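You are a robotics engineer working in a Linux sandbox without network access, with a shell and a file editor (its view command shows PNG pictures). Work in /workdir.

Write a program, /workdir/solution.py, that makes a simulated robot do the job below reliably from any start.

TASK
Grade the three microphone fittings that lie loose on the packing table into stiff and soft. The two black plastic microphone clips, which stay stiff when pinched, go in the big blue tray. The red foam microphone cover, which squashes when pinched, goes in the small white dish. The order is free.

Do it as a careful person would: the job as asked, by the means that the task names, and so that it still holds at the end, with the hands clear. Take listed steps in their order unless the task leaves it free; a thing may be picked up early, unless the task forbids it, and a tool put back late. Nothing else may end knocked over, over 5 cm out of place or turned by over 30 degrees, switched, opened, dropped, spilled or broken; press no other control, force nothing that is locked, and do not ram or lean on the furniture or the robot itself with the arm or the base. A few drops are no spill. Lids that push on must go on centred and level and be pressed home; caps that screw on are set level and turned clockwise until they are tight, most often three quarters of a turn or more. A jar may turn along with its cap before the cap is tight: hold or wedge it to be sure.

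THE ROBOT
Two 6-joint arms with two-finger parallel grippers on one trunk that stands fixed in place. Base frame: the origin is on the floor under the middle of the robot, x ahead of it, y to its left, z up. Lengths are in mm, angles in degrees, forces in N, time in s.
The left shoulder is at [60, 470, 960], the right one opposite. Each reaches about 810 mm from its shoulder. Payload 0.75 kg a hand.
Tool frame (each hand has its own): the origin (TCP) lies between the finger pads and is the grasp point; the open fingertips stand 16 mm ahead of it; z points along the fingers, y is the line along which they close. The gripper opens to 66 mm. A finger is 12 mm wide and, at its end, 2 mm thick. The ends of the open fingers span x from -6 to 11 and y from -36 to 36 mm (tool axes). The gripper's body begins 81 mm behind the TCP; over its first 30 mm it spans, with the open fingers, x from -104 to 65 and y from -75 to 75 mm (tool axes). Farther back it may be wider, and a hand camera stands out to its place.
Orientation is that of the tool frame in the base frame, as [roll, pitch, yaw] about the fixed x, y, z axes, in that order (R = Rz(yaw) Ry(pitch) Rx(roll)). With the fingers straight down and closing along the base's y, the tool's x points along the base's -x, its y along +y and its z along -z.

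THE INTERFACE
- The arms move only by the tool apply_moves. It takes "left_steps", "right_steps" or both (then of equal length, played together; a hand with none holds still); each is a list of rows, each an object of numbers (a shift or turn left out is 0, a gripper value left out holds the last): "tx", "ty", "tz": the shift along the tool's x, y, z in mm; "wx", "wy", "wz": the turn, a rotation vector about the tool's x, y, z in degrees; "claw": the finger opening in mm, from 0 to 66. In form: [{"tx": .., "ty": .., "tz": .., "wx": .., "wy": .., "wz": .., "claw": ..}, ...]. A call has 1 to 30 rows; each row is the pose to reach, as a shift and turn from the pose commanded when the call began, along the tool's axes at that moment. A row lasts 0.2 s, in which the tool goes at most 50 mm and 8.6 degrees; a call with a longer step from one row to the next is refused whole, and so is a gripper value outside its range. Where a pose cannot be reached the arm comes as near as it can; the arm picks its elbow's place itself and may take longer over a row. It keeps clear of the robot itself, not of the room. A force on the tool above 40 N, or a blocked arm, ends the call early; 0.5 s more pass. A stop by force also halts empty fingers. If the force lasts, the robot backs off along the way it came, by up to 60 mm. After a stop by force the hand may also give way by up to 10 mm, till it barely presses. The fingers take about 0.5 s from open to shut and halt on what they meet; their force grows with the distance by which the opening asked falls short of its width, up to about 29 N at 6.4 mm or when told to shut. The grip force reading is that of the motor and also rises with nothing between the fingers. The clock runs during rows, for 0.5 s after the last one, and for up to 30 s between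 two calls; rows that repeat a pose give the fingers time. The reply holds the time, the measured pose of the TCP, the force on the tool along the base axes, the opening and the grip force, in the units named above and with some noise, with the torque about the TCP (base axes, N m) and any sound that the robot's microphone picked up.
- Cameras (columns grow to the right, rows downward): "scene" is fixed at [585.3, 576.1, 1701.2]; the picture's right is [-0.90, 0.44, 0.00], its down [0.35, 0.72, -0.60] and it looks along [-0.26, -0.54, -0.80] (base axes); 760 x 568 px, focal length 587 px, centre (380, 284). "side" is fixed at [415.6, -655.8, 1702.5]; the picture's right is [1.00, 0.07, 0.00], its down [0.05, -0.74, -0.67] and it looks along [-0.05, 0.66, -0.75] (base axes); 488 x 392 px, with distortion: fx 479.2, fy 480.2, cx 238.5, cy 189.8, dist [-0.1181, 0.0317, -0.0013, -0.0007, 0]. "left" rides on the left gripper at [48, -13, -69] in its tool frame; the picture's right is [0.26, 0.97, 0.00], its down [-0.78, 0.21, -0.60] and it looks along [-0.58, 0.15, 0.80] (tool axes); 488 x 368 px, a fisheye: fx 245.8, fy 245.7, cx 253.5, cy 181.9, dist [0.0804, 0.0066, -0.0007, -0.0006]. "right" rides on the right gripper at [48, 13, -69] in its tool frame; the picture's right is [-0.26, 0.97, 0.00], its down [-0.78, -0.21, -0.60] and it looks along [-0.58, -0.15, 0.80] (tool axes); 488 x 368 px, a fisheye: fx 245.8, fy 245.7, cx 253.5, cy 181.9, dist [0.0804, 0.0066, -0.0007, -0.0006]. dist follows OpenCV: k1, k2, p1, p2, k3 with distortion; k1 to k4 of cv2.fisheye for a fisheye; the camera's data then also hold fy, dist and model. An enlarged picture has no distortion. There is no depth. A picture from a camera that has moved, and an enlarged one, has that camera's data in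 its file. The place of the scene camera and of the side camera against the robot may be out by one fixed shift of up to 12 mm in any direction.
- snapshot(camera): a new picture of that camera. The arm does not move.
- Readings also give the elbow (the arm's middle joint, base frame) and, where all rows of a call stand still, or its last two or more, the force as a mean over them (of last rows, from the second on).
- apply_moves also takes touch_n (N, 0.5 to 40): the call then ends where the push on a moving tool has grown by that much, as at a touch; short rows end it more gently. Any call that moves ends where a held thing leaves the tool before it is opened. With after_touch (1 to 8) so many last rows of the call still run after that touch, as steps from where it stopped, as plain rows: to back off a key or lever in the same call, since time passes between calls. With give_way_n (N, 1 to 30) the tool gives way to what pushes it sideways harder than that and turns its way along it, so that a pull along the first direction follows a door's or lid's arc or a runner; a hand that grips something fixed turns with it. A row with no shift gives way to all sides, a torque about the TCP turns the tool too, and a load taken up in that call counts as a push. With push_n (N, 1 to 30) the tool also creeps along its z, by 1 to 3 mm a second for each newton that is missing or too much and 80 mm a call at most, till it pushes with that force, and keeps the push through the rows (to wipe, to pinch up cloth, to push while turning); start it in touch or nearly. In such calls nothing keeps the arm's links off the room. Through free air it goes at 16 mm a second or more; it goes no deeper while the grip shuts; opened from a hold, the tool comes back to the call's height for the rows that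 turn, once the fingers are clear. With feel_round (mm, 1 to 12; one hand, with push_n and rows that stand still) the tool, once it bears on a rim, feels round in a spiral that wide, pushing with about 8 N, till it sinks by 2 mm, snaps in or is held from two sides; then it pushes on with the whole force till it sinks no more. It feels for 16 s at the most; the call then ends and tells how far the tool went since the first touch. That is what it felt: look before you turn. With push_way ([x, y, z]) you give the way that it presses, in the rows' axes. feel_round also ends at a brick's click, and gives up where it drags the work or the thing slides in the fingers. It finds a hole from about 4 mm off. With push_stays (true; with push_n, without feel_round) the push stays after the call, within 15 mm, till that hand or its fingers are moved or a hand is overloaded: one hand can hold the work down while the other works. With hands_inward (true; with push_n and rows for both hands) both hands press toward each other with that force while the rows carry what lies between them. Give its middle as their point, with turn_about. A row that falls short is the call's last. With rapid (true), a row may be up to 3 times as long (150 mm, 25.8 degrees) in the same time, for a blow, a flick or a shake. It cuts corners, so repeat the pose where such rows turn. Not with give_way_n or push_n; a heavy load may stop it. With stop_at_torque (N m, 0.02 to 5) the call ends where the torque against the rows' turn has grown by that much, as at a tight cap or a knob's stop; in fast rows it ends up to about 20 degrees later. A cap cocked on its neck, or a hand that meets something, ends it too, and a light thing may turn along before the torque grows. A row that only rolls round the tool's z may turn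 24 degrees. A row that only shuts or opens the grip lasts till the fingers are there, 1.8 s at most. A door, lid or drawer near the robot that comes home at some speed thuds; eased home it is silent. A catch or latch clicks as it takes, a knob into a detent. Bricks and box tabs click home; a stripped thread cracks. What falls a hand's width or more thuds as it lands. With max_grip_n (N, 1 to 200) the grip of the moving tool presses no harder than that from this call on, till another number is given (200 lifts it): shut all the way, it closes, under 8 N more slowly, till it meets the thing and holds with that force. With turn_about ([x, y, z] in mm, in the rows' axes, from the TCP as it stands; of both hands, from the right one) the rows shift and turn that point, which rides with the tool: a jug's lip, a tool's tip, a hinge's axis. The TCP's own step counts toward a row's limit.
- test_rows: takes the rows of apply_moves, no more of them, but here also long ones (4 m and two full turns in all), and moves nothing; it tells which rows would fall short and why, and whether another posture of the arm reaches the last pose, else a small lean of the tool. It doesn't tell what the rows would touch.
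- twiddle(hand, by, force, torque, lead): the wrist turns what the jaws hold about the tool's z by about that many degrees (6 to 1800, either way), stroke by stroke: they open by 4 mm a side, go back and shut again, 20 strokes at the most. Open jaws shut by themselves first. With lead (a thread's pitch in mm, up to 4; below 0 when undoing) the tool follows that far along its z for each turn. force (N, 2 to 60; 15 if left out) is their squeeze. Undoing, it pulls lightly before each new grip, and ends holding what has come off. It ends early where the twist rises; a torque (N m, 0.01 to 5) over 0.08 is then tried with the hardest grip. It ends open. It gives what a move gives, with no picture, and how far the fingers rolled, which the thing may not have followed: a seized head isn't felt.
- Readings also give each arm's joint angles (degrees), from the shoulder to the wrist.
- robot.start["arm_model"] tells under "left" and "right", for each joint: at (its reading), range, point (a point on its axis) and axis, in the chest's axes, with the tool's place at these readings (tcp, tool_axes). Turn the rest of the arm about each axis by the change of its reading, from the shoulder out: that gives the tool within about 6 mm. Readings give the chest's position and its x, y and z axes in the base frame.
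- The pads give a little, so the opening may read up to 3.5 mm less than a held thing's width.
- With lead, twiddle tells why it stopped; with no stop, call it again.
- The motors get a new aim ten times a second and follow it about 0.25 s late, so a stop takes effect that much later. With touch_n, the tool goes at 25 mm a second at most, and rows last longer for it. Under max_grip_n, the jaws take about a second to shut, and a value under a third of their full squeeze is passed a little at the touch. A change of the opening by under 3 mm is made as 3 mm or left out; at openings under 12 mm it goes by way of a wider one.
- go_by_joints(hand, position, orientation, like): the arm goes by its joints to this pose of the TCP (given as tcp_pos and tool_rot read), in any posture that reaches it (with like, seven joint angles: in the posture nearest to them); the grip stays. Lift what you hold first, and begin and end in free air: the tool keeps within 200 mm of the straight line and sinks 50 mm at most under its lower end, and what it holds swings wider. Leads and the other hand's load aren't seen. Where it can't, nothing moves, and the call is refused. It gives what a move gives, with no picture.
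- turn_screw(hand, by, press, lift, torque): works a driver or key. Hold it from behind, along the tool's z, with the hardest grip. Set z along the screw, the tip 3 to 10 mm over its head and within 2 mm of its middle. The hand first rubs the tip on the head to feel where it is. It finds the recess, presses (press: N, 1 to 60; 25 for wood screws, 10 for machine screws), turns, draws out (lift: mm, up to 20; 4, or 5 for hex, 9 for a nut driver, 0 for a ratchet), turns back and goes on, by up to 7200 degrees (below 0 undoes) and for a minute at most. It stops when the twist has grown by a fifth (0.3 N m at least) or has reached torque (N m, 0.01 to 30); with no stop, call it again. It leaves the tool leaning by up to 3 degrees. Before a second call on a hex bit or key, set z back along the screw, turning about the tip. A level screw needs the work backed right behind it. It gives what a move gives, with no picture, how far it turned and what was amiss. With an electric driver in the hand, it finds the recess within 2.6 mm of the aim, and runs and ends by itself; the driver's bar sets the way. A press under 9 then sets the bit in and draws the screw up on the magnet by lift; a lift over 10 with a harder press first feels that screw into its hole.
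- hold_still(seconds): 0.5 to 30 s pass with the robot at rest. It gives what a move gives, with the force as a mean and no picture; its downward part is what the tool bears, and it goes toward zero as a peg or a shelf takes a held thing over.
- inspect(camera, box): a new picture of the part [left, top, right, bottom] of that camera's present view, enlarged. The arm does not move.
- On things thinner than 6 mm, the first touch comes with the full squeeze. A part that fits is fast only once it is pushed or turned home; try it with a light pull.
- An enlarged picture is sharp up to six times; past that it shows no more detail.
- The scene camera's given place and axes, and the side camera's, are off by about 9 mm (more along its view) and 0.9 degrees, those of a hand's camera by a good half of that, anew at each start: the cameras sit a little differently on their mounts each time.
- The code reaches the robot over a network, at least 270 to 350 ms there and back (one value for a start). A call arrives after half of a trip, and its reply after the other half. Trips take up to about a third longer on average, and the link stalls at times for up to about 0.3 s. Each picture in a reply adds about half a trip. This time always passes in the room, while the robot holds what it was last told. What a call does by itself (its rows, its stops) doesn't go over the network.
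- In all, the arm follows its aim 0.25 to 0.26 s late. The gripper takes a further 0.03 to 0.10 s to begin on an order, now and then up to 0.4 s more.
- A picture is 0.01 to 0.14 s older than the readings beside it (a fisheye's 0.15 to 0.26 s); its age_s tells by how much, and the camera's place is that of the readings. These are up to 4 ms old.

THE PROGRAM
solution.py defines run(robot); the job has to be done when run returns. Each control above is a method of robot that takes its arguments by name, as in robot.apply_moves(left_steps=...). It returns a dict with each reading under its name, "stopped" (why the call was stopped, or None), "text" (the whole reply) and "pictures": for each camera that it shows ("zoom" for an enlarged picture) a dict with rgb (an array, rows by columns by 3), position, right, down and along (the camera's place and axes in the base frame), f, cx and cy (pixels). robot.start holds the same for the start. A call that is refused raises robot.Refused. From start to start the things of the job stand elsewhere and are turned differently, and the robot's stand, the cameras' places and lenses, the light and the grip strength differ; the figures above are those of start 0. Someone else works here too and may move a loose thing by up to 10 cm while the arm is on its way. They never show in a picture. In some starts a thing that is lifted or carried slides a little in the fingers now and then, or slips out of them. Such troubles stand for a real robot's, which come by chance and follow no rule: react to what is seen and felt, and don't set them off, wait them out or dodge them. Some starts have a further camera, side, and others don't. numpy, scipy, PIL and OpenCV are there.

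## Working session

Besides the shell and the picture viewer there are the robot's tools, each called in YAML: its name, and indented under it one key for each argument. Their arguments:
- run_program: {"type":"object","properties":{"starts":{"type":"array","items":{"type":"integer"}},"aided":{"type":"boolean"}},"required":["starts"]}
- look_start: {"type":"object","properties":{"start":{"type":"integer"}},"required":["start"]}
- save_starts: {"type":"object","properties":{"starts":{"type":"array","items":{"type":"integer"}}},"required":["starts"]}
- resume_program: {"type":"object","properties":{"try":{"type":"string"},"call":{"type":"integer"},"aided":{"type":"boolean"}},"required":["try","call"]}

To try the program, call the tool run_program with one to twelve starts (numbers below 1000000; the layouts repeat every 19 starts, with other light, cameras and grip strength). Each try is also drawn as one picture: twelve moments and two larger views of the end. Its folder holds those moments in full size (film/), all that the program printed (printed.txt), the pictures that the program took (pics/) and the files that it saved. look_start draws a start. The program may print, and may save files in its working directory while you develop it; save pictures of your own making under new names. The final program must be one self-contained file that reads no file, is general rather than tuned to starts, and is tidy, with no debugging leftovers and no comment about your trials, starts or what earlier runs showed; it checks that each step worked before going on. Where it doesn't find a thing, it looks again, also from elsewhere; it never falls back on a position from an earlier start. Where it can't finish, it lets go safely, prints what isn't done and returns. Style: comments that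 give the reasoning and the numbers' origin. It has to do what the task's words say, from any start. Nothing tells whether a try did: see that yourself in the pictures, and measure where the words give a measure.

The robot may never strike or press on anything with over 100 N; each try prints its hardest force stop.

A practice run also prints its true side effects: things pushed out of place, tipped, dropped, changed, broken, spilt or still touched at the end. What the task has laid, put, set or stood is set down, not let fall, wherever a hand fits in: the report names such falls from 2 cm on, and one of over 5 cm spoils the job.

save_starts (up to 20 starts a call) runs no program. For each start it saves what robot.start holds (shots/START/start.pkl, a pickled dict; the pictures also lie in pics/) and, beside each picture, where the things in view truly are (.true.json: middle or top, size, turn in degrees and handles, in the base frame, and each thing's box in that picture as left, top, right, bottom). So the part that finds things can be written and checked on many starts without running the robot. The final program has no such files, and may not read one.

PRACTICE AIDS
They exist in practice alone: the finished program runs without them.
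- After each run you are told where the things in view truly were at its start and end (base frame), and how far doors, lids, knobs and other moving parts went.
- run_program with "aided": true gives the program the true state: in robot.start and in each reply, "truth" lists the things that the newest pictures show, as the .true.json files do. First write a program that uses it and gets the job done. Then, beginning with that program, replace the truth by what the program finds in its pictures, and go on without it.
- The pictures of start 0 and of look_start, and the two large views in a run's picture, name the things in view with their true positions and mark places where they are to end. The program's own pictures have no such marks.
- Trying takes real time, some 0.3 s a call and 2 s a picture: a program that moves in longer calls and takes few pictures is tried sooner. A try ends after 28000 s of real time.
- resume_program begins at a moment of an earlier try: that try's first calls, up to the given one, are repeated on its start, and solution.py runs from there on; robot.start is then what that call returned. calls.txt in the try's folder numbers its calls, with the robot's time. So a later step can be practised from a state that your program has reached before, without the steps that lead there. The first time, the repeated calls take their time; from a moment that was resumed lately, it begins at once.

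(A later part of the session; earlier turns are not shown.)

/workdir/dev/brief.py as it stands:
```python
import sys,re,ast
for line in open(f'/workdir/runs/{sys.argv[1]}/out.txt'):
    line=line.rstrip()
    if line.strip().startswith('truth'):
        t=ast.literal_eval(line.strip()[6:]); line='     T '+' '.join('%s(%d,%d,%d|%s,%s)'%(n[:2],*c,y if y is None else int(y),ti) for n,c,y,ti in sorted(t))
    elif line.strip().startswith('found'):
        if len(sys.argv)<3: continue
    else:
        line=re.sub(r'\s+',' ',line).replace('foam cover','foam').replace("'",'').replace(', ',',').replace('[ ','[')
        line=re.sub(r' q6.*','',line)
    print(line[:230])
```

run_program:
  starts: [102,121,144,167,180,203,215,239]

```text
start 102: the program ran to its end; ended at 210 s after 97 calls; force stops 0; side effects: none; picture: runs/010_start102/film.png
truly, at the start (base frame, mm): microphone clip middle [446.0, 75.0, 878.0], turned 110.0 degrees; outgoing mail tray top [520.0, -160.0, 863.0], turned 90.0 degrees; microphone clip middle [595.0, 109.0, 878.0], turned -38.0 degrees; foam windscreen middle [470.0, 170.0, 895.0]; pick dish top [470.0, 310.0, 863.0], turned 90.0 degrees; pick dish middle [470.0, 310.0, 867.0], turned 90.0 degrees; outgoing mail tray middle [520.0, -160.0, 885.0], turned 90.0 degrees; postal scale power key middle [707.0, 190.0, 893.0], slid to -0.0 (shut 0.0, open 3.0); rubber stamp middle [465.0, -380.0, 896.0], turned -90.0 degrees
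truly, at the end (base frame, mm): microphone clip middle [469.0, -75.0, 881.0], turned 38.0 degrees; outgoing mail tray top [520.0, -160.0, 863.0], turned 90.0 degrees; microphone clip middle [539.0, -99.0, 881.0], turned -158.0 degrees; foam windscreen middle [473.0, 315.0, 898.0]; pick dish top [470.0, 310.0, 863.0], turned 90.0 degrees; rubber stamp middle [465.0, -380.0, 896.0], turned -90.0 degrees; rubber stamp middle [465.0, -480.0, 896.0], turned -90.0 degrees; print transfer middle [435.0, 650.0, 860.0], its own corners [[385.0, 715.0, 860.0], [385.0, 585.0, 860.0], [485.0, 585.0, 860.0], [485.0, 715.0, 860.0]], 100% lying open; pick dish middle [470.0, 310.0, 867.0], turned 90.0 degrees; sealer timer knob middle [606.0, 578.0, 885.0], turned to 0.0 degrees (shut 0.0, open 270.0); ink pad middle [635.0, -410.0, 868.0], turned -90.0 degrees; outgoing mail tray middle [520.0, -160.0, 885.0], turned 90.0 degrees
truly, parts that move: postal scale power key slides from 0 (shut) to 3 (open) mm: -0 at the start, -0 to -0 on the way, -0 at the end; sealer timer knob turns from 0 (shut) to 270 (open) degrees: 0 at the start, 0 to 0 on the way, 0 at the end; postal scale tare key slides from 0 (shut) to 3 (open) mm: -0 at the start, -0 to -0 on the way, -0 at the end; postage print key slides from 0 (shut) to 3 (open) mm: -0 at the start, -0 to -0 on the way, -0 at the end; sealer arm turns from 0 (shut) to 22 (open) degrees: -0 at the start, -0 to -0 on the way, -0 at the end; scale pan slides from 0 (shut) to 10 (open) mm: 0.6 at the start, 0.6 to 0.6 on the way, 0.6 at the end
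The foam cover, 60 mm wide, pinches to 6 mm: soft.
The clip, 34 mm wide, pinches to 34 mm: stiff.
The clip, 34 mm wide, pinches to 33 mm: stiff.
Done: 1 of 1 foam cover(s) in the white dish.
Done: 2 of 2 clip(s) in the blue tray.

start 121: the program ran to its end; ended at 342 s after 146 calls; force stops 2, the hardest at 40 N; side effects: none; picture: runs/010_start121/film.png
truly, at the start (base frame, mm): microphone clip middle [446.0, 75.0, 878.0], turned 110.0 degrees; outgoing mail tray top [520.0, -160.0, 863.0], turned 90.0 degrees; microphone clip middle [595.0, 109.0, 878.0], turned -38.0 degrees; foam windscreen middle [470.0, 170.0, 895.0]; pick dish top [470.0, 310.0, 863.0], turned 90.0 degrees; pick dish middle [470.0, 310.0, 867.0], turned 90.0 degrees; outgoing mail tray middle [520.0, -160.0, 885.0], turned 90.0 degrees; rubber stamp middle [465.0, -380.0, 896.0], turned -90.0 degrees
truly, at the end (base frame, mm): microphone clip middle [532.0, -68.0, 881.0], turned 24.0 degrees; outgoing mail tray top [520.0, -160.0, 863.0], turned 90.0 degrees; microphone clip middle [517.0, -175.0, 881.0], turned -156.0 degrees; foam windscreen middle [470.0, 317.0, 898.0]; pick dish top [470.0, 310.0, 863.0], turned 90.0 degrees; rubber stamp middle [465.0, -480.0, 896.0], turned -90.0 degrees; rubber stamp middle [465.0, -380.0, 896.0], turned -90.0 degrees; print transfer middle [435.0, 650.0, 860.0], its own corners [[385.0, 715.0, 860.0], [385.0, 585.0, 860.0], [485.0, 585.0, 860.0], [485.0, 715.0, 860.0]], 100% lying open; pick dish middle [470.0, 310.0, 867.0], turned 90.0 degrees; sealer timer knob middle [606.0, 578.0, 885.0], turned to 0.0 degrees (shut 0.0, open 270.0); ink pad middle [635.0, -410.0, 868.0], turned -90.0 degrees;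 outgoing mail tray middle [520.0, -160.0, 885.0], turned 90.0 degrees
truly, parts that move: sealer timer knob turns from 0 (shut) to 270 (open) degrees: 0 at the start, 0 to 0 on the way, 0 at the end; postal scale tare key slides from 0 (shut) to 3 (open) mm: -0 at the start, -0 to -0 on the way, -0 at the end; postal scale power key slides from 0 (shut) to 3 (open) mm: -0 at the start, -0 to -0 on the way, -0 at the end; postage print key slides from 0 (shut) to 3 (open) mm: -0 at the start, -0 to -0 on the way, -0 at the end; sealer arm turns from 0 (shut) to 22 (open) degrees: -0 at the start, -0 to -0 on the way, -0 at the end; scale pan slides from 0 (shut) to 10 (open) mm: 0.6 at the start, 0.6 to 0.6 on the way, 0.6 at the end
The foam cover, 60 mm wide, pinches to 8 mm: soft.
The clip, 34 mm wide, pinches to 34 mm: stiff.
The clip, 34 mm wide, pinches to 33 mm: stiff.
Trying again, as the left hand was stopped in row 2 (left hand): the force on the tool passed its limit at 40 N (the readings are from after the stop); the commanded pose is now the measured one.
Done: 1 of 1 foam cover(s) in the white dish.
Not done: 1 of 2 clip(s) in the blue tray.

start 144: the program ran to its end; ended at 168 s after 83 calls; force stops 2, the hardest at 40 N; side effects: none; picture: runs/010_start144/film.png
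truly, at the start (base frame, mm): microphone clip middle [442.0, 98.0, 878.0], turned -73.0 degrees; outgoing mail tray top [520.0, -160.0, 863.0], turned 90.0 degrees; microphone clip middle [574.0, 46.0, 878.0], turned 3.0 degrees; foam windscreen middle [470.0, 170.0, 895.0]; pick dish top [470.0, 310.0, 863.0], turned 90.0 degrees; pick dish middle [470.0, 310.0, 867.0], turned 90.0 degrees; outgoing mail tray middle [520.0, -160.0, 885.0], turned 90.0 degrees; postal scale power key middle [707.0, 190.0, 893.0], slid to -0.0 (shut 0.0, open 3.0); rubber stamp middle [465.0, -380.0, 896.0], turned -90.0 degrees
truly, at the end (base frame, mm): microphone clip middle [475.0, -96.0, 881.0], turned -160.0 degrees; outgoing mail tray top [520.0, -160.0, 863.0], turned 90.0 degrees; microphone clip middle [533.0, -66.0, 881.0], turned 25.0 degrees; foam windscreen middle [474.0, 305.0, 898.0]; pick dish top [470.0, 310.0, 863.0], turned 90.0 degrees; rubber stamp middle [465.0, -480.0, 896.0], turned -90.0 degrees; rubber stamp middle [465.0, -380.0, 896.0], turned -90.0 degrees; print transfer middle [435.0, 650.0, 860.0], its own corners [[385.0, 715.0, 860.0], [385.0, 585.0, 860.0], [485.0, 585.0, 860.0], [485.0, 715.0, 860.0]], 100% lying open; pick dish middle [470.0, 310.0, 867.0], turned 90.0 degrees; sealer timer knob middle [606.0, 578.0, 885.0], turned to 0.0 degrees (shut 0.0, open 270.0); ink pad middle [635.0, -410.0, 868.0], turned -90.0 degrees; outgoing mail tray middle [520.0, -160.0, 885.0], turned 90.0 degrees
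truly, parts that move: postal scale power key slides from 0 (shut) to 3 (open) mm: -0 at the start, -0 to -0 on the way, -0 at the end; sealer timer knob turns from 0 (shut) to 270 (open) degrees: 0 at the start, 0 to 0 on the way, 0 at the end; postal scale tare key slides from 0 (shut) to 3 (open) mm: -0 at the start, -0 to -0 on the way, -0 at the end; postage print key slides from 0 (shut) to 3 (open) mm: -0 at the start, -0 to -0 on the way, -0 at the end; sealer arm turns from 0 (shut) to 22 (open) degrees: -0 at the start, -0 to -0 on the way, -0 at the end; scale pan slides from 0 (shut) to 10 (open) mm: 0.6 at the start, 0.6 to 0.6 on the way, 0.6 at the end
The foam cover, 60 mm wide, pinches to 7 mm: soft.
The clip, 34 mm wide, pinches to 34 mm: stiff.
The clip, 34 mm wide, pinches to 33 mm: stiff.
Done: 1 of 1 foam cover(s) in the white dish.
Done: 2 of 2 clip(s) in the blue tray.

start 167: the program ran to its end; ended at 172 s after 85 calls; force stops 0; side effects: none; picture: runs/010_start167/film.png
truly, at the start (base frame, mm): microphone clip middle [368.0, 43.0, 878.0], turned 28.0 degrees; outgoing mail tray top [470.0, -160.0, 863.0], turned 90.0 degrees; microphone clip middle [500.0, 40.0, 878.0], turned -50.0 degrees; foam windscreen middle [420.0, 170.0, 895.0]; pick dish top [420.0, 310.0, 863.0], turned 90.0 degrees; pick dish middle [420.0, 310.0, 867.0], turned 90.0 degrees; outgoing mail tray middle [470.0, -160.0, 885.0], turned 90.0 degrees; rubber stamp middle [415.0, -380.0, 896.0], turned -90.0 degrees; postal scale power key middle [657.0, 190.0, 893.0], slid to -0.0 (shut 0.0, open 3.0); postal scale tare key middle [657.0, 30.0, 893.0], slid to -0.0 (shut 0.0, open 3.0)
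truly, at the end (base frame, mm): microphone clip middle [420.0, -79.0, 881.0], turned 34.0 degrees; outgoing mail tray top [470.0, -160.0, 863.0], turned 90.0 degrees; microphone clip middle [483.0, -79.0, 881.0], turned -174.0 degrees; foam windscreen middle [423.0, 316.0, 898.0]; pick dish top [420.0, 310.0, 863.0], turned 90.0 degrees; rubber stamp middle [415.0, -480.0, 896.0], turned -90.0 degrees; rubber stamp middle [415.0, -380.0, 896.0], turned -90.0 degrees; print transfer middle [385.0, 650.0, 860.0], its own corners [[335.0, 715.0, 860.0], [335.0, 585.0, 860.0], [435.0, 585.0, 860.0], [435.0, 715.0, 860.0]], 100% lying open; sealer timer knob middle [556.0, 578.0, 885.0], turned to 0.0 degrees (shut 0.0, open 270.0); pick dish middle [420.0, 310.0, 867.0], turned 90.0 degrees; ink pad middle [585.0, -410.0, 868.0], turned -90.0 degrees; outgoing mail tray middle [470.0, -160.0, 885.0], turned 90.0 degrees; sealer arm middle [714.0, 560.0, 992.0], turned to -0.0 degrees (shut 0.0, open 22.0)
truly, parts that move: postal scale power key slides from 0 (shut) to 3 (open) mm: -0 at the start, -0 to -0 on the way, -0 at the end; postal scale tare key slides from 0 (shut) to 3 (open) mm: -0 at the start, -0 to -0 on the way, -0 at the end; sealer timer knob turns from 0 (shut) to 270 (open) degrees: 0 at the start, 0 to 0 on the way, 0 at the end; sealer arm turns from 0 (shut) to 22 (open) degrees: -0 at the start, -0 to -0 on the way, -0 at the end; postage print key slides from 0 (shut) to 3 (open) mm: -0 at the start, -0 to -0 on the way, -0 at the end; scale pan slides from 0 (shut) to 10 (open) mm: 0.6 at the start, 0.6 to 0.6 on the way, 0.6 at the end
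The foam cover, 60 mm wide, pinches to 9 mm: soft.
The clip, 34 mm wide, pinches to 34 mm: stiff.
The clip, 34 mm wide, pinches to 33 mm: stiff.
Done: 1 of 1 foam cover(s) in the white dish.
Done: 2 of 2 clip(s) in the blue tray.

start 180: the program ran to its end; ended at 175 s after 86 calls; force stops 0; side effects: none; picture: runs/010_start180/film.png
truly, at the start (base frame, mm): microphone clip middle [315.0, -12.0, 878.0], turned -34.0 degrees; outgoing mail tray top [470.0, -160.0, 863.0], turned 90.0 degrees; microphone clip middle [567.0, 96.0, 878.0], turned -44.0 degrees; foam windscreen middle [420.0, 170.0, 895.0]; pick dish top [420.0, 310.0, 863.0], turned 90.0 degrees; pick dish middle [420.0, 310.0, 867.0], turned 90.0 degrees; outgoing mail tray middle [470.0, -160.0, 885.0], turned 90.0 degrees; rubber stamp middle [415.0, -380.0, 896.0], turned -90.0 degrees; postal scale power key middle [657.0, 190.0, 893.0], slid to -0.0 (shut 0.0, open 3.0); postal scale tare key middle [657.0, 30.0, 893.0], slid to -0.0 (shut 0.0, open 3.0)
truly, at the end (base frame, mm): microphone clip middle [468.0, -78.0, 881.0], turned 32.0 degrees; outgoing mail tray top [470.0, -160.0, 863.0], turned 90.0 degrees; microphone clip middle [431.0, -95.0, 881.0], turned -133.0 degrees; foam windscreen middle [424.0, 311.0, 898.0]; pick dish top [420.0, 310.0, 863.0], turned 90.0 degrees; rubber stamp middle [415.0, -480.0, 896.0], turned -90.0 degrees; rubber stamp middle [415.0, -380.0, 896.0], turned -90.0 degrees; print transfer middle [385.0, 650.0, 860.0], its own corners [[335.0, 715.0, 860.0], [335.0, 585.0, 860.0], [435.0, 585.0, 860.0], [435.0, 715.0, 860.0]], 100% lying open; sealer timer knob middle [556.0, 578.0, 885.0], turned to 0.0 degrees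 (shut 0.0, open 270.0); pick dish middle [420.0, 310.0, 867.0], turned 90.0 degrees; ink pad middle [585.0, -410.0, 868.0], turned -90.0 degrees; outgoing mail tray middle [470.0, -160.0, 885.0], turned 90.0 degrees; sealer arm middle [714.0, 560.0, 992.0], turned to -0.0 degrees (shut 0.0, open 22.0)
truly, parts that move: postal scale power key slides from 0 (shut) to 3 (open) mm: -0 at the start, -0 to -0 on the way, -0 at the end; postal scale tare key slides from 0 (shut) to 3 (open) mm: -0 at the start, -0 to -0 on the way, -0 at the end; sealer timer knob turns from 0 (shut) to 270 (open) degrees: 0 at the start, 0 to 0 on the way, 0 at the end; sealer arm turns from 0 (shut) to 22 (open) degrees: -0 at the start, -0 to -0 on the way, -0 at the end; postage print key slides from 0 (shut) to 3 (open) mm: -0 at the start, -0 to -0 on the way, -0 at the end; scale pan slides from 0 (shut) to 10 (open) mm: 0.6 at the start, 0.6 to 0.6 on the way, 0.6 at the end
The foam cover, 60 mm wide, pinches to 6 mm: soft.
The clip, 34 mm wide, pinches to 33 mm: stiff.
The clip, 34 mm wide, pinches to 34 mm: stiff.
Done: 1 of 1 foam cover(s) in the white dish.
Done: 2 of 2 clip(s) in the blue tray.

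start 203: the program ran to its end; ended at 165 s after 82 calls; force stops 0; side effects: none; picture: runs/010_start203/film.png
truly, at the start (base frame, mm): microphone clip middle [486.0, 74.0, 878.0], turned -131.0 degrees; outgoing mail tray top [470.0, -160.0, 863.0], turned 90.0 degrees; microphone clip middle [564.0, 174.0, 878.0], turned -85.0 degrees; foam windscreen middle [420.0, 170.0, 895.0]; pick dish top [420.0, 310.0, 863.0], turned 90.0 degrees; pick dish middle [420.0, 310.0, 867.0], turned 90.0 degrees; outgoing mail tray middle [470.0, -160.0, 885.0], turned 90.0 degrees; rubber stamp middle [415.0, -380.0, 896.0], turned -90.0 degrees; postal scale power key middle [657.0, 190.0, 893.0], slid to -0.0 (shut 0.0, open 3.0); postal scale tare key middle [657.0, 30.0, 893.0], slid to -0.0 (shut 0.0, open 3.0)
truly, at the end (base frame, mm): microphone clip middle [495.0, -107.0, 881.0], turned -166.0 degrees; outgoing mail tray top [470.0, -160.0, 863.0], turned 90.0 degrees; microphone clip middle [430.0, -93.0, 881.0], turned -149.0 degrees; foam windscreen middle [426.0, 315.0, 898.0]; pick dish top [420.0, 310.0, 863.0], turned 90.0 degrees; rubber stamp middle [415.0, -480.0, 896.0], turned -90.0 degrees; rubber stamp middle [415.0, -380.0, 896.0], turned -90.0 degrees; print transfer middle [385.0, 650.0, 860.0], its own corners [[335.0, 715.0, 860.0], [335.0, 585.0, 860.0], [435.0, 585.0, 860.0], [435.0, 715.0, 860.0]], 100% lying open; sealer timer knob middle [556.0, 578.0, 885.0], turned to 0.0 degrees (shut 0.0, open 270.0); pick dish middle [420.0, 310.0, 867.0], turned 90.0 degrees; ink pad middle [585.0, -410.0, 868.0], turned -90.0 degrees; outgoing mail tray middle [470.0, -160.0, 885.0], turned 90.0 degrees; sealer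 arm middle [714.0, 560.0, 992.0], turned to -0.0 degrees (shut 0.0, open 22.0)
truly, parts that move: postal scale power key slides from 0 (shut) to 3 (open) mm: -0 at the start, -0 to -0 on the way, -0 at the end; postal scale tare key slides from 0 (shut) to 3 (open) mm: -0 at the start, -0 to -0 on the way, -0 at the end; sealer timer knob turns from 0 (shut) to 270 (open) degrees: 0 at the start, 0 to 0 on the way, 0 at the end; sealer arm turns from 0 (shut) to 22 (open) degrees: -0 at the start, -0 to -0 on the way, -0 at the end; postage print key slides from 0 (shut) to 3 (open) mm: -0 at the start, -0 to -0 on the way, -0 at the end; scale pan slides from 0 (shut) to 10 (open) mm: 0.6 at the start, 0.6 to 0.6 on the way, 0.6 at the end
The foam cover, 60 mm wide, pinches to 8 mm: soft.
The clip, 34 mm wide, pinches to 33 mm: stiff.
The clip, 34 mm wide, pinches to 33 mm: stiff.
Done: 1 of 1 foam cover(s) in the white dish.
Done: 2 of 2 clip(s) in the blue tray.

start 215: the program ran to its end; ended at 166 s after 79 calls; force stops 1, the hardest at 40 N; side effects: none; picture: runs/010_start215/film.png
truly, at the start (base frame, mm): microphone clip middle [355.0, 101.0, 878.0], turned 40.0 degrees; outgoing mail tray top [520.0, -110.0, 863.0], turned 90.0 degrees; microphone clip middle [584.0, 157.0, 878.0], turned -97.0 degrees; foam windscreen middle [470.0, 220.0, 895.0]; pick dish top [470.0, 360.0, 863.0], turned 90.0 degrees; outgoing mail tray middle [520.0, -110.0, 885.0], turned 90.0 degrees; pick dish middle [470.0, 360.0, 867.0], turned 90.0 degrees; rubber stamp middle [465.0, -330.0, 896.0], turned -90.0 degrees
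truly, at the end (base frame, mm): microphone clip middle [517.0, -31.0, 881.0], turned 40.0 degrees; outgoing mail tray top [520.0, -110.0, 863.0], turned 90.0 degrees; microphone clip middle [484.0, -68.0, 881.0], turned -126.0 degrees; foam windscreen middle [474.0, 359.0, 898.0]; pick dish top [470.0, 360.0, 863.0], turned 90.0 degrees; rubber stamp middle [465.0, -430.0, 896.0], turned -90.0 degrees; rubber stamp middle [465.0, -330.0, 896.0], turned -90.0 degrees; print transfer middle [435.0, 700.0, 860.0], its own corners [[385.0, 765.0, 860.0], [385.0, 635.0, 860.0], [485.0, 635.0, 860.0], [485.0, 765.0, 860.0]], 100% lying open; pick dish middle [470.0, 360.0, 867.0], turned 90.0 degrees; sealer timer knob middle [606.0, 628.0, 885.0], turned to 0.0 degrees (shut 0.0, open 270.0); ink pad middle [635.0, -360.0, 868.0], turned -90.0 degrees
truly, parts that move: sealer timer knob turns from 0 (shut) to 270 (open) degrees: 0 at the start, 0 to 0 on the way, 0 at the end; postal scale tare key slides from 0 (shut) to 3 (open) mm: -0 at the start, -0 to -0 on the way, -0 at the end; postal scale power key slides from 0 (shut) to 3 (open) mm: -0 at the start, -0 to -0 on the way, -0 at the end; postage print key slides from 0 (shut) to 3 (open) mm: -0 at the start, -0 to -0 on the way, -0 at the end; sealer arm turns from 0 (shut) to 22 (open) degrees: -0 at the start, -0 to -0 on the way, -0 at the end; scale pan slides from 0 (shut) to 10 (open) mm: 0.6 at the start, 0.6 to 0.6 on the way, 0.6 at the end
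The foam cover, 60 mm wide, pinches to 6 mm: soft.
The clip, 34 mm wide, pinches to 33 mm: stiff.
The clip, 34 mm wide, pinches to 33 mm: stiff.
Done: 1 of 1 foam cover(s) in the white dish.
Done: 2 of 2 clip(s) in the blue tray.

start 239: the program ran to its end; ended at 171 s after 81 calls; force stops 0; side effects: none; picture: runs/010_start239/film.png
truly, at the start (base frame, mm): microphone clip middle [442.0, 98.0, 878.0], turned -73.0 degrees; outgoing mail tray top [520.0, -160.0, 863.0], turned 90.0 degrees; microphone clip middle [574.0, 46.0, 878.0], turned 3.0 degrees; foam windscreen middle [470.0, 170.0, 895.0]; pick dish top [470.0, 310.0, 863.0], turned 90.0 degrees; pick dish middle [470.0, 310.0, 867.0], turned 90.0 degrees; outgoing mail tray middle [520.0, -160.0, 885.0], turned 90.0 degrees; rubber stamp middle [465.0, -380.0, 896.0], turned -90.0 degrees; postal scale power key middle [707.0, 190.0, 893.0], slid to -0.0 (shut 0.0, open 3.0)
truly, at the end (base frame, mm): microphone clip middle [482.0, -94.0, 881.0], turned -147.0 degrees; outgoing mail tray top [520.0, -160.0, 863.0], turned 90.0 degrees; microphone clip middle [531.0, -68.0, 881.0], turned 21.0 degrees; foam windscreen middle [472.0, 311.0, 898.0]; pick dish top [470.0, 310.0, 863.0], turned 90.0 degrees; rubber stamp middle [465.0, -480.0, 896.0], turned -90.0 degrees; rubber stamp middle [465.0, -380.0, 896.0], turned -90.0 degrees; print transfer middle [435.0, 650.0, 860.0], its own corners [[385.0, 715.0, 860.0], [385.0, 585.0, 860.0], [485.0, 585.0, 860.0], [485.0, 715.0, 860.0]], 100% lying open; pick dish middle [470.0, 310.0, 867.0], turned 90.0 degrees; sealer timer knob middle [606.0, 578.0, 885.0], turned to 0.0 degrees (shut 0.0, open 270.0);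 ink pad middle [635.0, -410.0, 868.0], turned -90.0 degrees; outgoing mail tray middle [520.0, -160.0, 885.0], turned 90.0 degrees
truly, parts that move: postal scale power key slides from 0 (shut) to 3 (open) mm: -0 at the start, -0 to -0 on the way, -0 at the end; sealer timer knob turns from 0 (shut) to 270 (open) degrees: 0 at the start, 0 to 0 on the way, 0 at the end; postal scale tare key slides from 0 (shut) to 3 (open) mm: -0 at the start, -0 to -0 on the way, -0 at the end; postage print key slides from 0 (shut) to 3 (open) mm: -0 at the start, -0 to -0 on the way, -0 at the end; sealer arm turns from 0 (shut) to 22 (open) degrees: -0 at the start, -0 to -0 on the way, -0 at the end; scale pan slides from 0 (shut) to 10 (open) mm: 0.6 at the start, 0.6 to 0.6 on the way, 0.6 at the end
The foam cover, 60 mm wide, pinches to 6 mm: soft.
The clip, 34 mm wide, pinches to 33 mm: stiff.
The clip, 34 mm wide, pinches to 33 mm: stiff.
Done: 1 of 1 foam cover(s) in the white dish.
Done: 2 of 2 clip(s) in the blue tray.
```

```bash
cd /workdir/runs; python3 /workdir/dev/brief.py 010_start121 v | sed -n '/pinches to 34/,$p' | cut -c1-200 | head -75; grep -h "release" 010_*/out.txt | grep clip | cut -c1-140
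```

```text
PRINT The clip,34 mm wide,pinches to 34 mm: stiff.
== place call 39
 release [491 -150 900 -50 -25 -71] (clip,0,501.0,-171.4,-159,0.0) tilt 24 room 9
 glide 40 [579 90 979 9 -36 41] D 592 miss [0.3 0. -33.8] 3.0deg F 9 gap 33.7
 glide 41 [579 90 979 9 -36 41] D 592 miss [0.3 0.1 2.6] 0.3deg F 31 gap 33.7
 glide 43 [491 -150 979 -53 -27 -71] D 592 miss [-0.6 3.7 25.5] 1.6deg F 32 gap 33.7
 glide 44 [491 -150 979 -53 -27 -71] D 592 miss [-0.3 -1. 1.3] 0.5deg F 29 gap 33.7
LOOK 10 call 45 err [-2.9 0.6 4.3] (512.0,-171.6,89,0.94,0.21) (466.2,314.6,90,0.44) [(clip,0,441.3,70.8,108,0.93),(foam,0,467.2,321.0,2,0.96)]
 release [491 -150 900 -50 -25 -71] (clip,0,501.0,-171.4,-159,0.0) tilt 24 room 9
== set_down call 45
 glide 46 [491 -150 930 -51 -25 -71] D 590 miss [0.1 -2.5 6.6] 0.8deg F 8 gap 33.7
 glide 47 [491 -150 896 -50 -25 -71] D 589 miss [1.2 -1.5 6.9] 0.9deg F 11 gap 33.7
 call 48 ({claw: 44.0},{max_grip_n: 200}) gap 44.4 F 0.1 {}
 glide 49 [490 -151 952 -52 -26 -71] D 590 miss [-1.4 1.5 -34.4] 2.6deg F 10 gap 44.4
 glide 50 [490 -151 952 -52 -26 -71] D 590 miss [-0.7 -0.1 -1.5] 0.2deg F 9 gap 44.4
 call 51 ({claw: 66.0},{max_grip_n: 200}) gap 65.9 F 0.1 {}
== check_home call 51
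 glide 52 [490 -150 990 -55 -27 -72] D 590 miss [-0.7 -0.5 2.2] 0.4deg F 17 gap 65.9
 glide 53 [431 -47 1053 -28 -19 -55] D 576 miss [2.3 1.5 5.7] 1.6deg F 31 gap 65.9
     found [(0, 520.6, -193.0, -158, 0.92, 1.0, 51)] clip
LOOK 11 call 54 err [0.8 1. 2.6] (525.6,-167.7,88,0.89,0.8) (466.2,314.6,90,0.44) [(clip,0,441.3,70.8,108,0.93),(foam,0,467.2,321.0,2,0.96)]
== pick call 54
 grasp [451 74 899 11 -34 18] roll 0 twist 63 room 12
 glide 55 [400 58 990 11 -34 18] D 532 miss [-2.6 0.1 6.3] 0.2deg F 22 gap 65.9
 glide 56 [400 58 972 11 -34 18] D 525 miss [-2.1 1.3 9.5] 0.8deg F 13 gap 65.9
     found [(0, 483.0, 308.5, -4, 0.74, 0.52, 71)] foam cover
     found [(0, 444.9, 63.2, 106, 0.92, 1.0, 45)] clip
LOOK 12 call 57 err [0.2 0.5 2.1] (511.8,-178.0,86,0.98,0.32) (466.2,314.6,90,0.44) [(foam,0,467.2,321.0,2,0.96),(clip,0,444.9,63.2,106,0.92)]
 grasp [454 66 899 10 -35 16] roll 0 twist 61 room 12
 glide 58 [432 59 931 10 -35 16] D 524 miss [-0.4 2.5 5. ] 0.6deg F 14 gap 65.9
 call 59 ({claw: 50.0},{max_grip_n: 200}) gap 50.0 F 0.0 {}
     found [(0, 443.1, 64.3, 105, 0.95, 1.0, 49)] clip
LOOK 13 call 60 err [-1. 0.7 2.1] (505.0,-176.5,86,1.0,0.19) (466.2,314.6,90,0.44) [(foam,0,467.2,321.0,2,0.96),(clip,0,443.1,64.3,105,0.95)]
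 grasp [453 67 899 8 -31 15] roll 0 twist 61 room 12
 glide 61 [453 67 899 8 -31 15] D 526 miss [-1. 0.8 -0.6] 0.4deg F 21 gap 50.0
 call 62 ({claw: 0.0},{max_grip_n: 200}) gap 32.9 F 30.6 {}
PRINT The clip,34 mm wide,pinches to 33 mm: stiff.
== place call 62
 release [530 -89 910 -43 -20 -71] (clip,0,529.5,-84.6,20,0.0) tilt 16 room 9
 glide 63 [453 67 979 9 -31 15] D 548 miss [0.8 -1.1 -24.4] 2.4deg F 9 gap 32.9
 glide 64 [453 67 979 9 -31 15] D 548 miss [-0.3 -0.6 3.1] 0.4deg F 9 gap 32.9
 glide 66 [530 -89 979 -47 -23 -71] D 590 miss [-1. 2.8 23.2] 1.3deg F 32 gap 32.9
 glide 67 [530 -89 979 -47 -23 -71] D 590 miss [1.1 -0.4 1.7] 0.5deg F 27 gap 32.9
     found [(0, 512.1, -186.0, -157, 0.78, 0.96, 60), (0, 311.1, -391.9, -16, 0.52, 1.0, 76)] clip
LOOK 14 call 68 err [-1.9 -0.3 4.2] (515.0,-172.4,90,0.92,0.44) (466.2,314.6,90,0.44) [(foam,0,467.2,321.0,2,0.96)]
 release [528 -81 909 -40 -18 -70] (clip,0,526.7,-74.4,21,0.0) tilt 12 room 8
 glide 69 [528 -81 979 -44 -21 -71] D 592 miss [3. 0.9 -11. ] 0.7deg F 26 gap 32.9
== set_down call 69
 glide 70 [528 -81 939 -41 -19 -70] D 591 miss [0.4 -0.2 16.7] 1.3deg F 9 gap 32.9
 glide 71 [528 -81 939 -41 -19 -70] D 591 miss [-0.4 -0.3 -1.6] 0.3deg F 9 gap 32.9
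 glide 72 [528 -81 905 -40 -18 -70] D 591 miss [-0.8 -1.7 3.1] 0.4deg F 6 gap 32.9
 call 73 ({claw: 44.0},{max_grip_n: 200}) gap 44.0 F 0.0 {}
 call 74 gap 44.0 F 0.0 STOP stopped in row 4 (left hand): the force on the tool passed its limit at 40 N (the readings are from after the stop); the commanded pose is now the measured one {}
 glide 75 [527 -81 964 -43 -20 -70] D 591 miss [-1.6 -0.4 -33.9] 2.8deg F 17 gap 44.0
 glide 76 [527 -81 964 -43 -20 -70] D 591 miss [0.2 -0.1 2.8] 0.1deg F 26 gap 44.0
 call 77 ({claw: 66.0},{max_grip_n: 200}) gap 65.9 F 0.1 STOP stopped in row 2 (left hand): the force on the tool passed its limit at 40 N (the readings are from after the stop); the commanded pose is
PRINT Trying again,as the left hand was stopped in row 2 (left hand): the force on the tool passed its limit at 40 N (the readings are from after the stop); the commanded pose is now the measured one.
== recover call 77
 glide 78 [528 -81 990 -45 -22 -71] D 592 miss [-0.1 -0.4 -21.1] 1.8deg F 25 gap 65.9
 glide 79 [528 -81 990 -45 -22 -71] D 592 miss [-0.2 -0.5 -4.8] 0.7deg F 10 gap 65.9
 call 80 ({claw: 66.0},{max_grip_n: 200}) gap 65.9 F 0.0 {}
 glide 81 [462 16 1052 -20 -17 -50] D 578 miss [-0.4 0.5 8.4] 1.4deg F 17 gap 65.9
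     found [(0, 531.8, -83.4, 22, 0.94, 1.0, 42), (0, 513.6, -193.0, -158, 0.82, 0.9, 52)] clip
LOOK 15 call 82 err [-1.3 -0.1 3.9] (514.7,-170.3,89,1.0,0.79) (466.2,314.6,90,0.44) [(foam,0,467.2,321.0,2,0.96),(clip,0,531.8,-83.4,22,0.94)]
== search call 82
 glide 83 [300 520 1130 0 0 0] D 437 miss [-2.3 5.4 -3.8] 2.8deg F 9 gap 65.9
 glide 86 [413 7 1077 -21 -15 -54] D 570 miss [-3. 4.7 -3.1] 1.7deg F 26 gap 65.9
     found [(0, 531.1, -85.4, 22, 0.94, 1.0, 44), (0, 516.2, -197.8, -154, 0.88, 1.0, 52)] clip
LOOK 16 call 87 err [-1.5 0.1 4.3] (511.0,-172.1,88,0.99,0.88) (466.2,314.6,90,0.44) [(clip,0,531.1,-85.4,22,0.94)]
 glide 88 [474 325 1092 2 6 -21] D 556 miss [2.1 -4.4 -1.4] 1.0deg F 24 gap 65.9
     found [(0, 467.9, 319.1, -5, 0.98, 1.0, 8)] foam cover
LOOK 17 call 89 err [-1.5 0.1 4.3] (511.0,-172.1,88,0.99,0.13) (466.4,313.3,88,0.54) [(clip,0,531.1,-85.4,22,0.94),(foam,0,467.9,319.1,-5,0.98)]
     found [(0, 470.1, 311.9, -11, 0.95, 1.0, 25), (1, 607.5, -357.4, 173, 0.53, 1.0, 52)] foam cover
     found [(0, 524.2, -161.1, -158, 0.61, 1.0, 46)] clip
     found [(0, 473.4, 310.5, 10, 0.95, 1.0, 51), (1, 603.2, -401.9, -103, 0.53, 0.74, 14)] foam cover
  release [469 -65 901 -43   3 -99] ('clip', 0, 467.5, -84.0, 172, 0.0) tilt 4 room 2
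  release [524 -67 902 -32 -24 -54] ('clip', 0, 535.0, -82.0, -144, 0.0) tilt 0 room 1
  release [504 -73 902 -33 -23 -55] ('clip', 0, 515.0, -88.2, -145, 0.0) tilt 0 room 1
  release [519 -83 901 -41 -16 -70] ('clip', 0, 525.9, -101.0, -159, 0.0) tilt 4 room 3
  release [458 -95 902 -26 -18 -55] ('clip', 0, 451.9, -86.8, 35, 0.0) tilt 0 room 11
  release [468 -94 902 -26 -19 -54] ('clip', 0, 461.9, -85.2, 36, 0.0) tilt 0 room 12
  release [ 491 -150  900  -50  -25  -71] ('clip', 0, 501.0, -171.4, -159, 0.0) tilt 24 room 9
  release [ 491 -150  900  -50  -25  -71] ('clip', 0, 501.0, -171.4, -159, 0.0) tilt 24 room 9
  release [530 -89 910 -43 -20 -71] ('clip', 0, 529.5, -84.6, 20, 0.0) tilt 16 room 9
  release [528 -81 909 -40 -18 -70] ('clip', 0, 526.7, -74.4, 21, 0.0) tilt 12 room 8
  release [549 -68 906 -43 -20 -68] ('clip', 0, 547.6, -62.1, 23, 0.0) tilt 8 room 4
  release [541 -74 906 -44 -19 -69] ('clip', 0, 539.5, -68.0, 22, 0.0) tilt 8 room 5
  release [476 -76 902 -30 -12 -68] ('clip', 0, 481.9, -91.5, -158, 0.0) tilt 0 room 12
  release [470 -81 902 -30 -12 -69] ('clip', 0, 476.4, -97.1, -159, 0.0) tilt 0 room 11
  release [506 -73 901 -36 -16 -71] ('clip', 0, 514.0, -91.6, -160, 0.0) tilt 12 room 7
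  release [473 -63 902 -35  -5 -88] ('clip', 0, 475.6, -81.2, -177, 0.0) tilt 8 room 8
  release [474 -62 902 -35  -5 -88] ('clip', 0, 476.5, -80.6, -177, 0.0) tilt 8 room 8
  release [422 -95 902 -24 -15 -57] ('clip', 0, 416.0, -85.7, 33, 0.0) tilt 0 room 12
  release [424 -92 902 -23 -15 -57] ('clip', 0, 418.2, -82.8, 33, 0.0) tilt 0 room 12
  release [465 -75 914 -27 -18 -56] ('clip', 0, 461.6, -70.3, 34, 0.0) tilt 20 room 12
  release [470 -79 914 -27 -18 -56] ('clip', 0, 466.5, -74.0, 34, 0.0) tilt 20 room 12
  release [420 -91 902 -19 -20 -41] ('clip', 0, 432.7, -102.4, -131, 0.0) tilt 4 room 8
  release [420 -84 902 -16 -18 -41] ('clip', 0, 431.4, -93.6, -131, 0.0) tilt 0 room 8
  release [497 -70 901 -33 -14 -72] ('clip', 0, 504.7, -87.9, -161, 0.0) tilt 12 room 10
  release [487 -78 901 -33 -14 -73] ('clip', 0, 494.1, -95.6, -162, 0.0) tilt 12 room 10
  release [425 -78 902 -20 -13 -56] ('clip', 0, 433.1, -91.0, -146, 0.0) tilt 0 room 12
  release [419 -77 902 -20 -13 -57] ('clip', 0, 427.7, -89.9, -147, 0.0) tilt 0 room 12
  release [531 -26 910 -25 -20 -50] ('clip', 0, 526.4, -19.8, 40, 0.0) tilt 12 room 12
  release [521 -34 910 -25 -20 -51] ('clip', 0, 516.2, -28.0, 39, 0.0) tilt 12 room 12
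  release [471 -52 902 -17 -22 -35] ('clip', 0, 484.6, -61.7, -125, 0.0) tilt 4 room 8
  release [472 -53 902 -17 -22 -34] ('clip', 0, 485.4, -63.0, -125, 0.0) tilt 4 room 8
  release [541 -69 903 -44 -19 -68] ('clip', 0, 538.7, -62.1, 22, 0.0) tilt 4 room 5
  release [536 -71 903 -44 -19 -69] ('clip', 0, 533.8, -64.0, 22, 0.0) tilt 4 room 5
  release [473 -81 902 -26 -19 -53] ('clip', 0, 482.8, -94.1, -143, 0.0) tilt 0 room 12
  release [473 -79 902 -26 -19 -53] ('clip', 0, 482.6, -92.3, -143, 0.0) tilt 0 room 12
```

View /workdir/runs/010_start121/film.png

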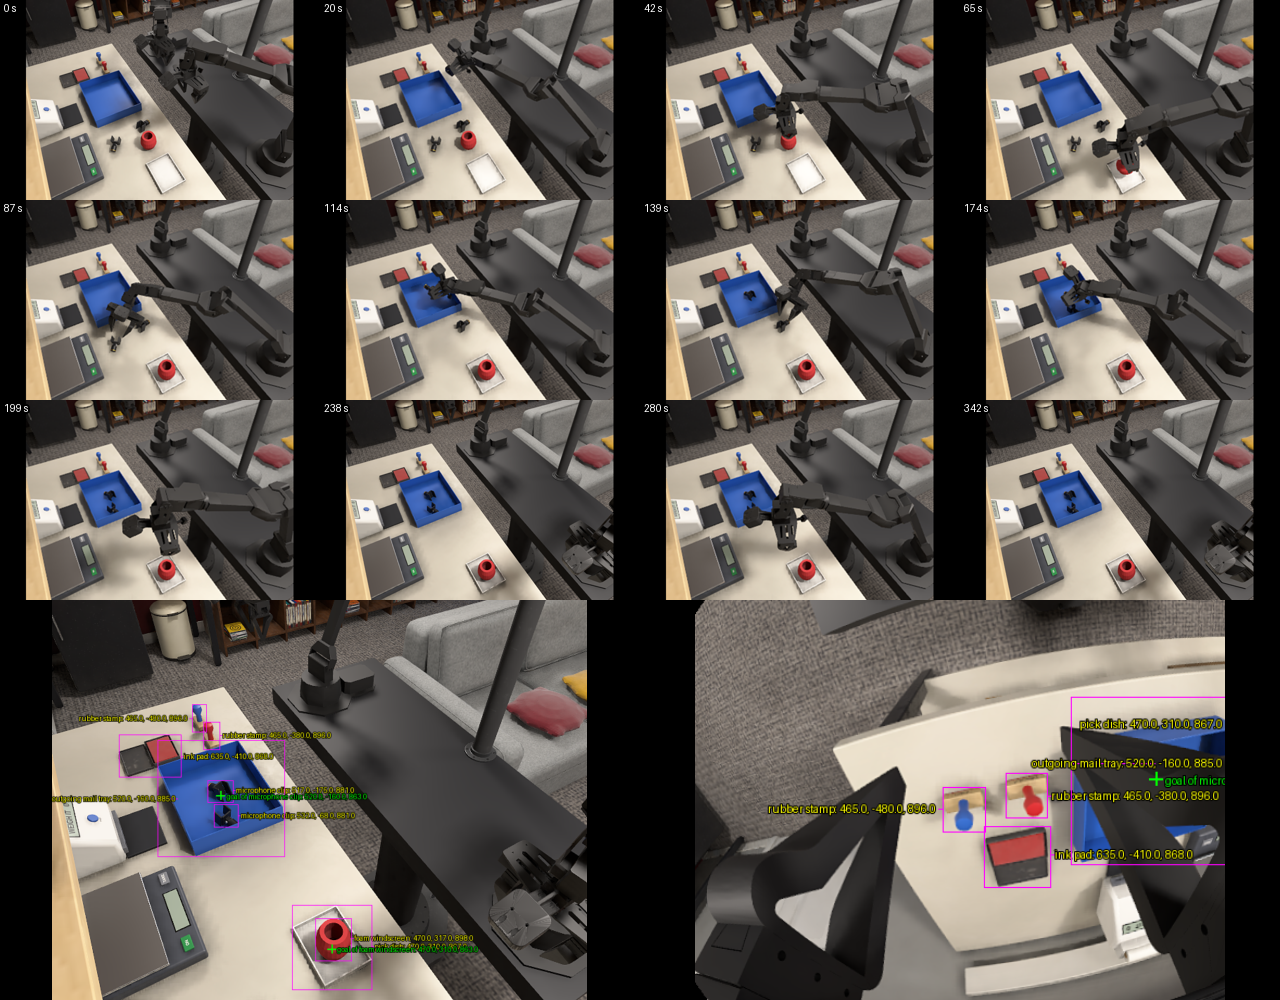

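```bash
cd /workdir/runs; for r in 010_*; do echo $r $(grep "  grasp" $r/out.txt | awk '{print $2,$3,$4}' | tr -d '[' | awk '{printf "%s,%s ",$1,$2}') loosen $(grep -c "max_grip_n': 3" $r/out.txt); done; grep -il "sound\|thud" 010_*/out.txt 009_*/out.txt; cat 010_start102/calls.txt | head -20
```

```text
010_start102 470,174 474,166 473,165 583,89 594,94 581,89 579,90 580,91 579,90 580,90 455,74 453,65 452,66 loosen 1
010_start121 466,173 469,166 470,165 581,88 583,90 581,89 451,74 454,66 453,67 loosen 0
010_start144 484,170 474,167 473,167 575,40 583,38 581,39 440,88 426,94 425,94 loosen 0
010_start167 428,179 428,174 427,172 498,37 493,34 492,32 378,35 375,29 373,30 loosen 2
010_start180 417,175 423,169 423,169 308,-22 307,-23 307,-26 307,-25 557,93 560,93 557,91 loosen 2
010_start203 430,174 425,170 423,168 476,90 479,84 477,84 549,178 553,173 551,173 loosen 2
010_start215 474,219 473,220 473,220 364,92 367,91 366,92 578,165 574,161 573,161 loosen 1
010_start239 484,174 474,169 472,169 585,39 582,39 580,40 440,92 425,95 424,96 loosen 0
1 2.9 s apply_moves
2 5.5 s apply_moves
3 5.8 s snapshot
4 6.3 s snapshot
5 10.5 s apply_moves
6 10.9 s snapshot
7 18.8 s apply_moves
8 19.1 s snapshot
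9 26.6 s apply_moves
10 26.9 s snapshot
11 31.2 s apply_moves
12 31.5 s snapshot
13 35.9 s apply_moves
14 36.2 s snapshot
15 41.3 s apply_moves
16 47.4 s apply_moves
17 49.9 s apply_moves
18 51.2 s apply_moves
19 53.7 s apply_moves
20 54.1 s snapshot
```

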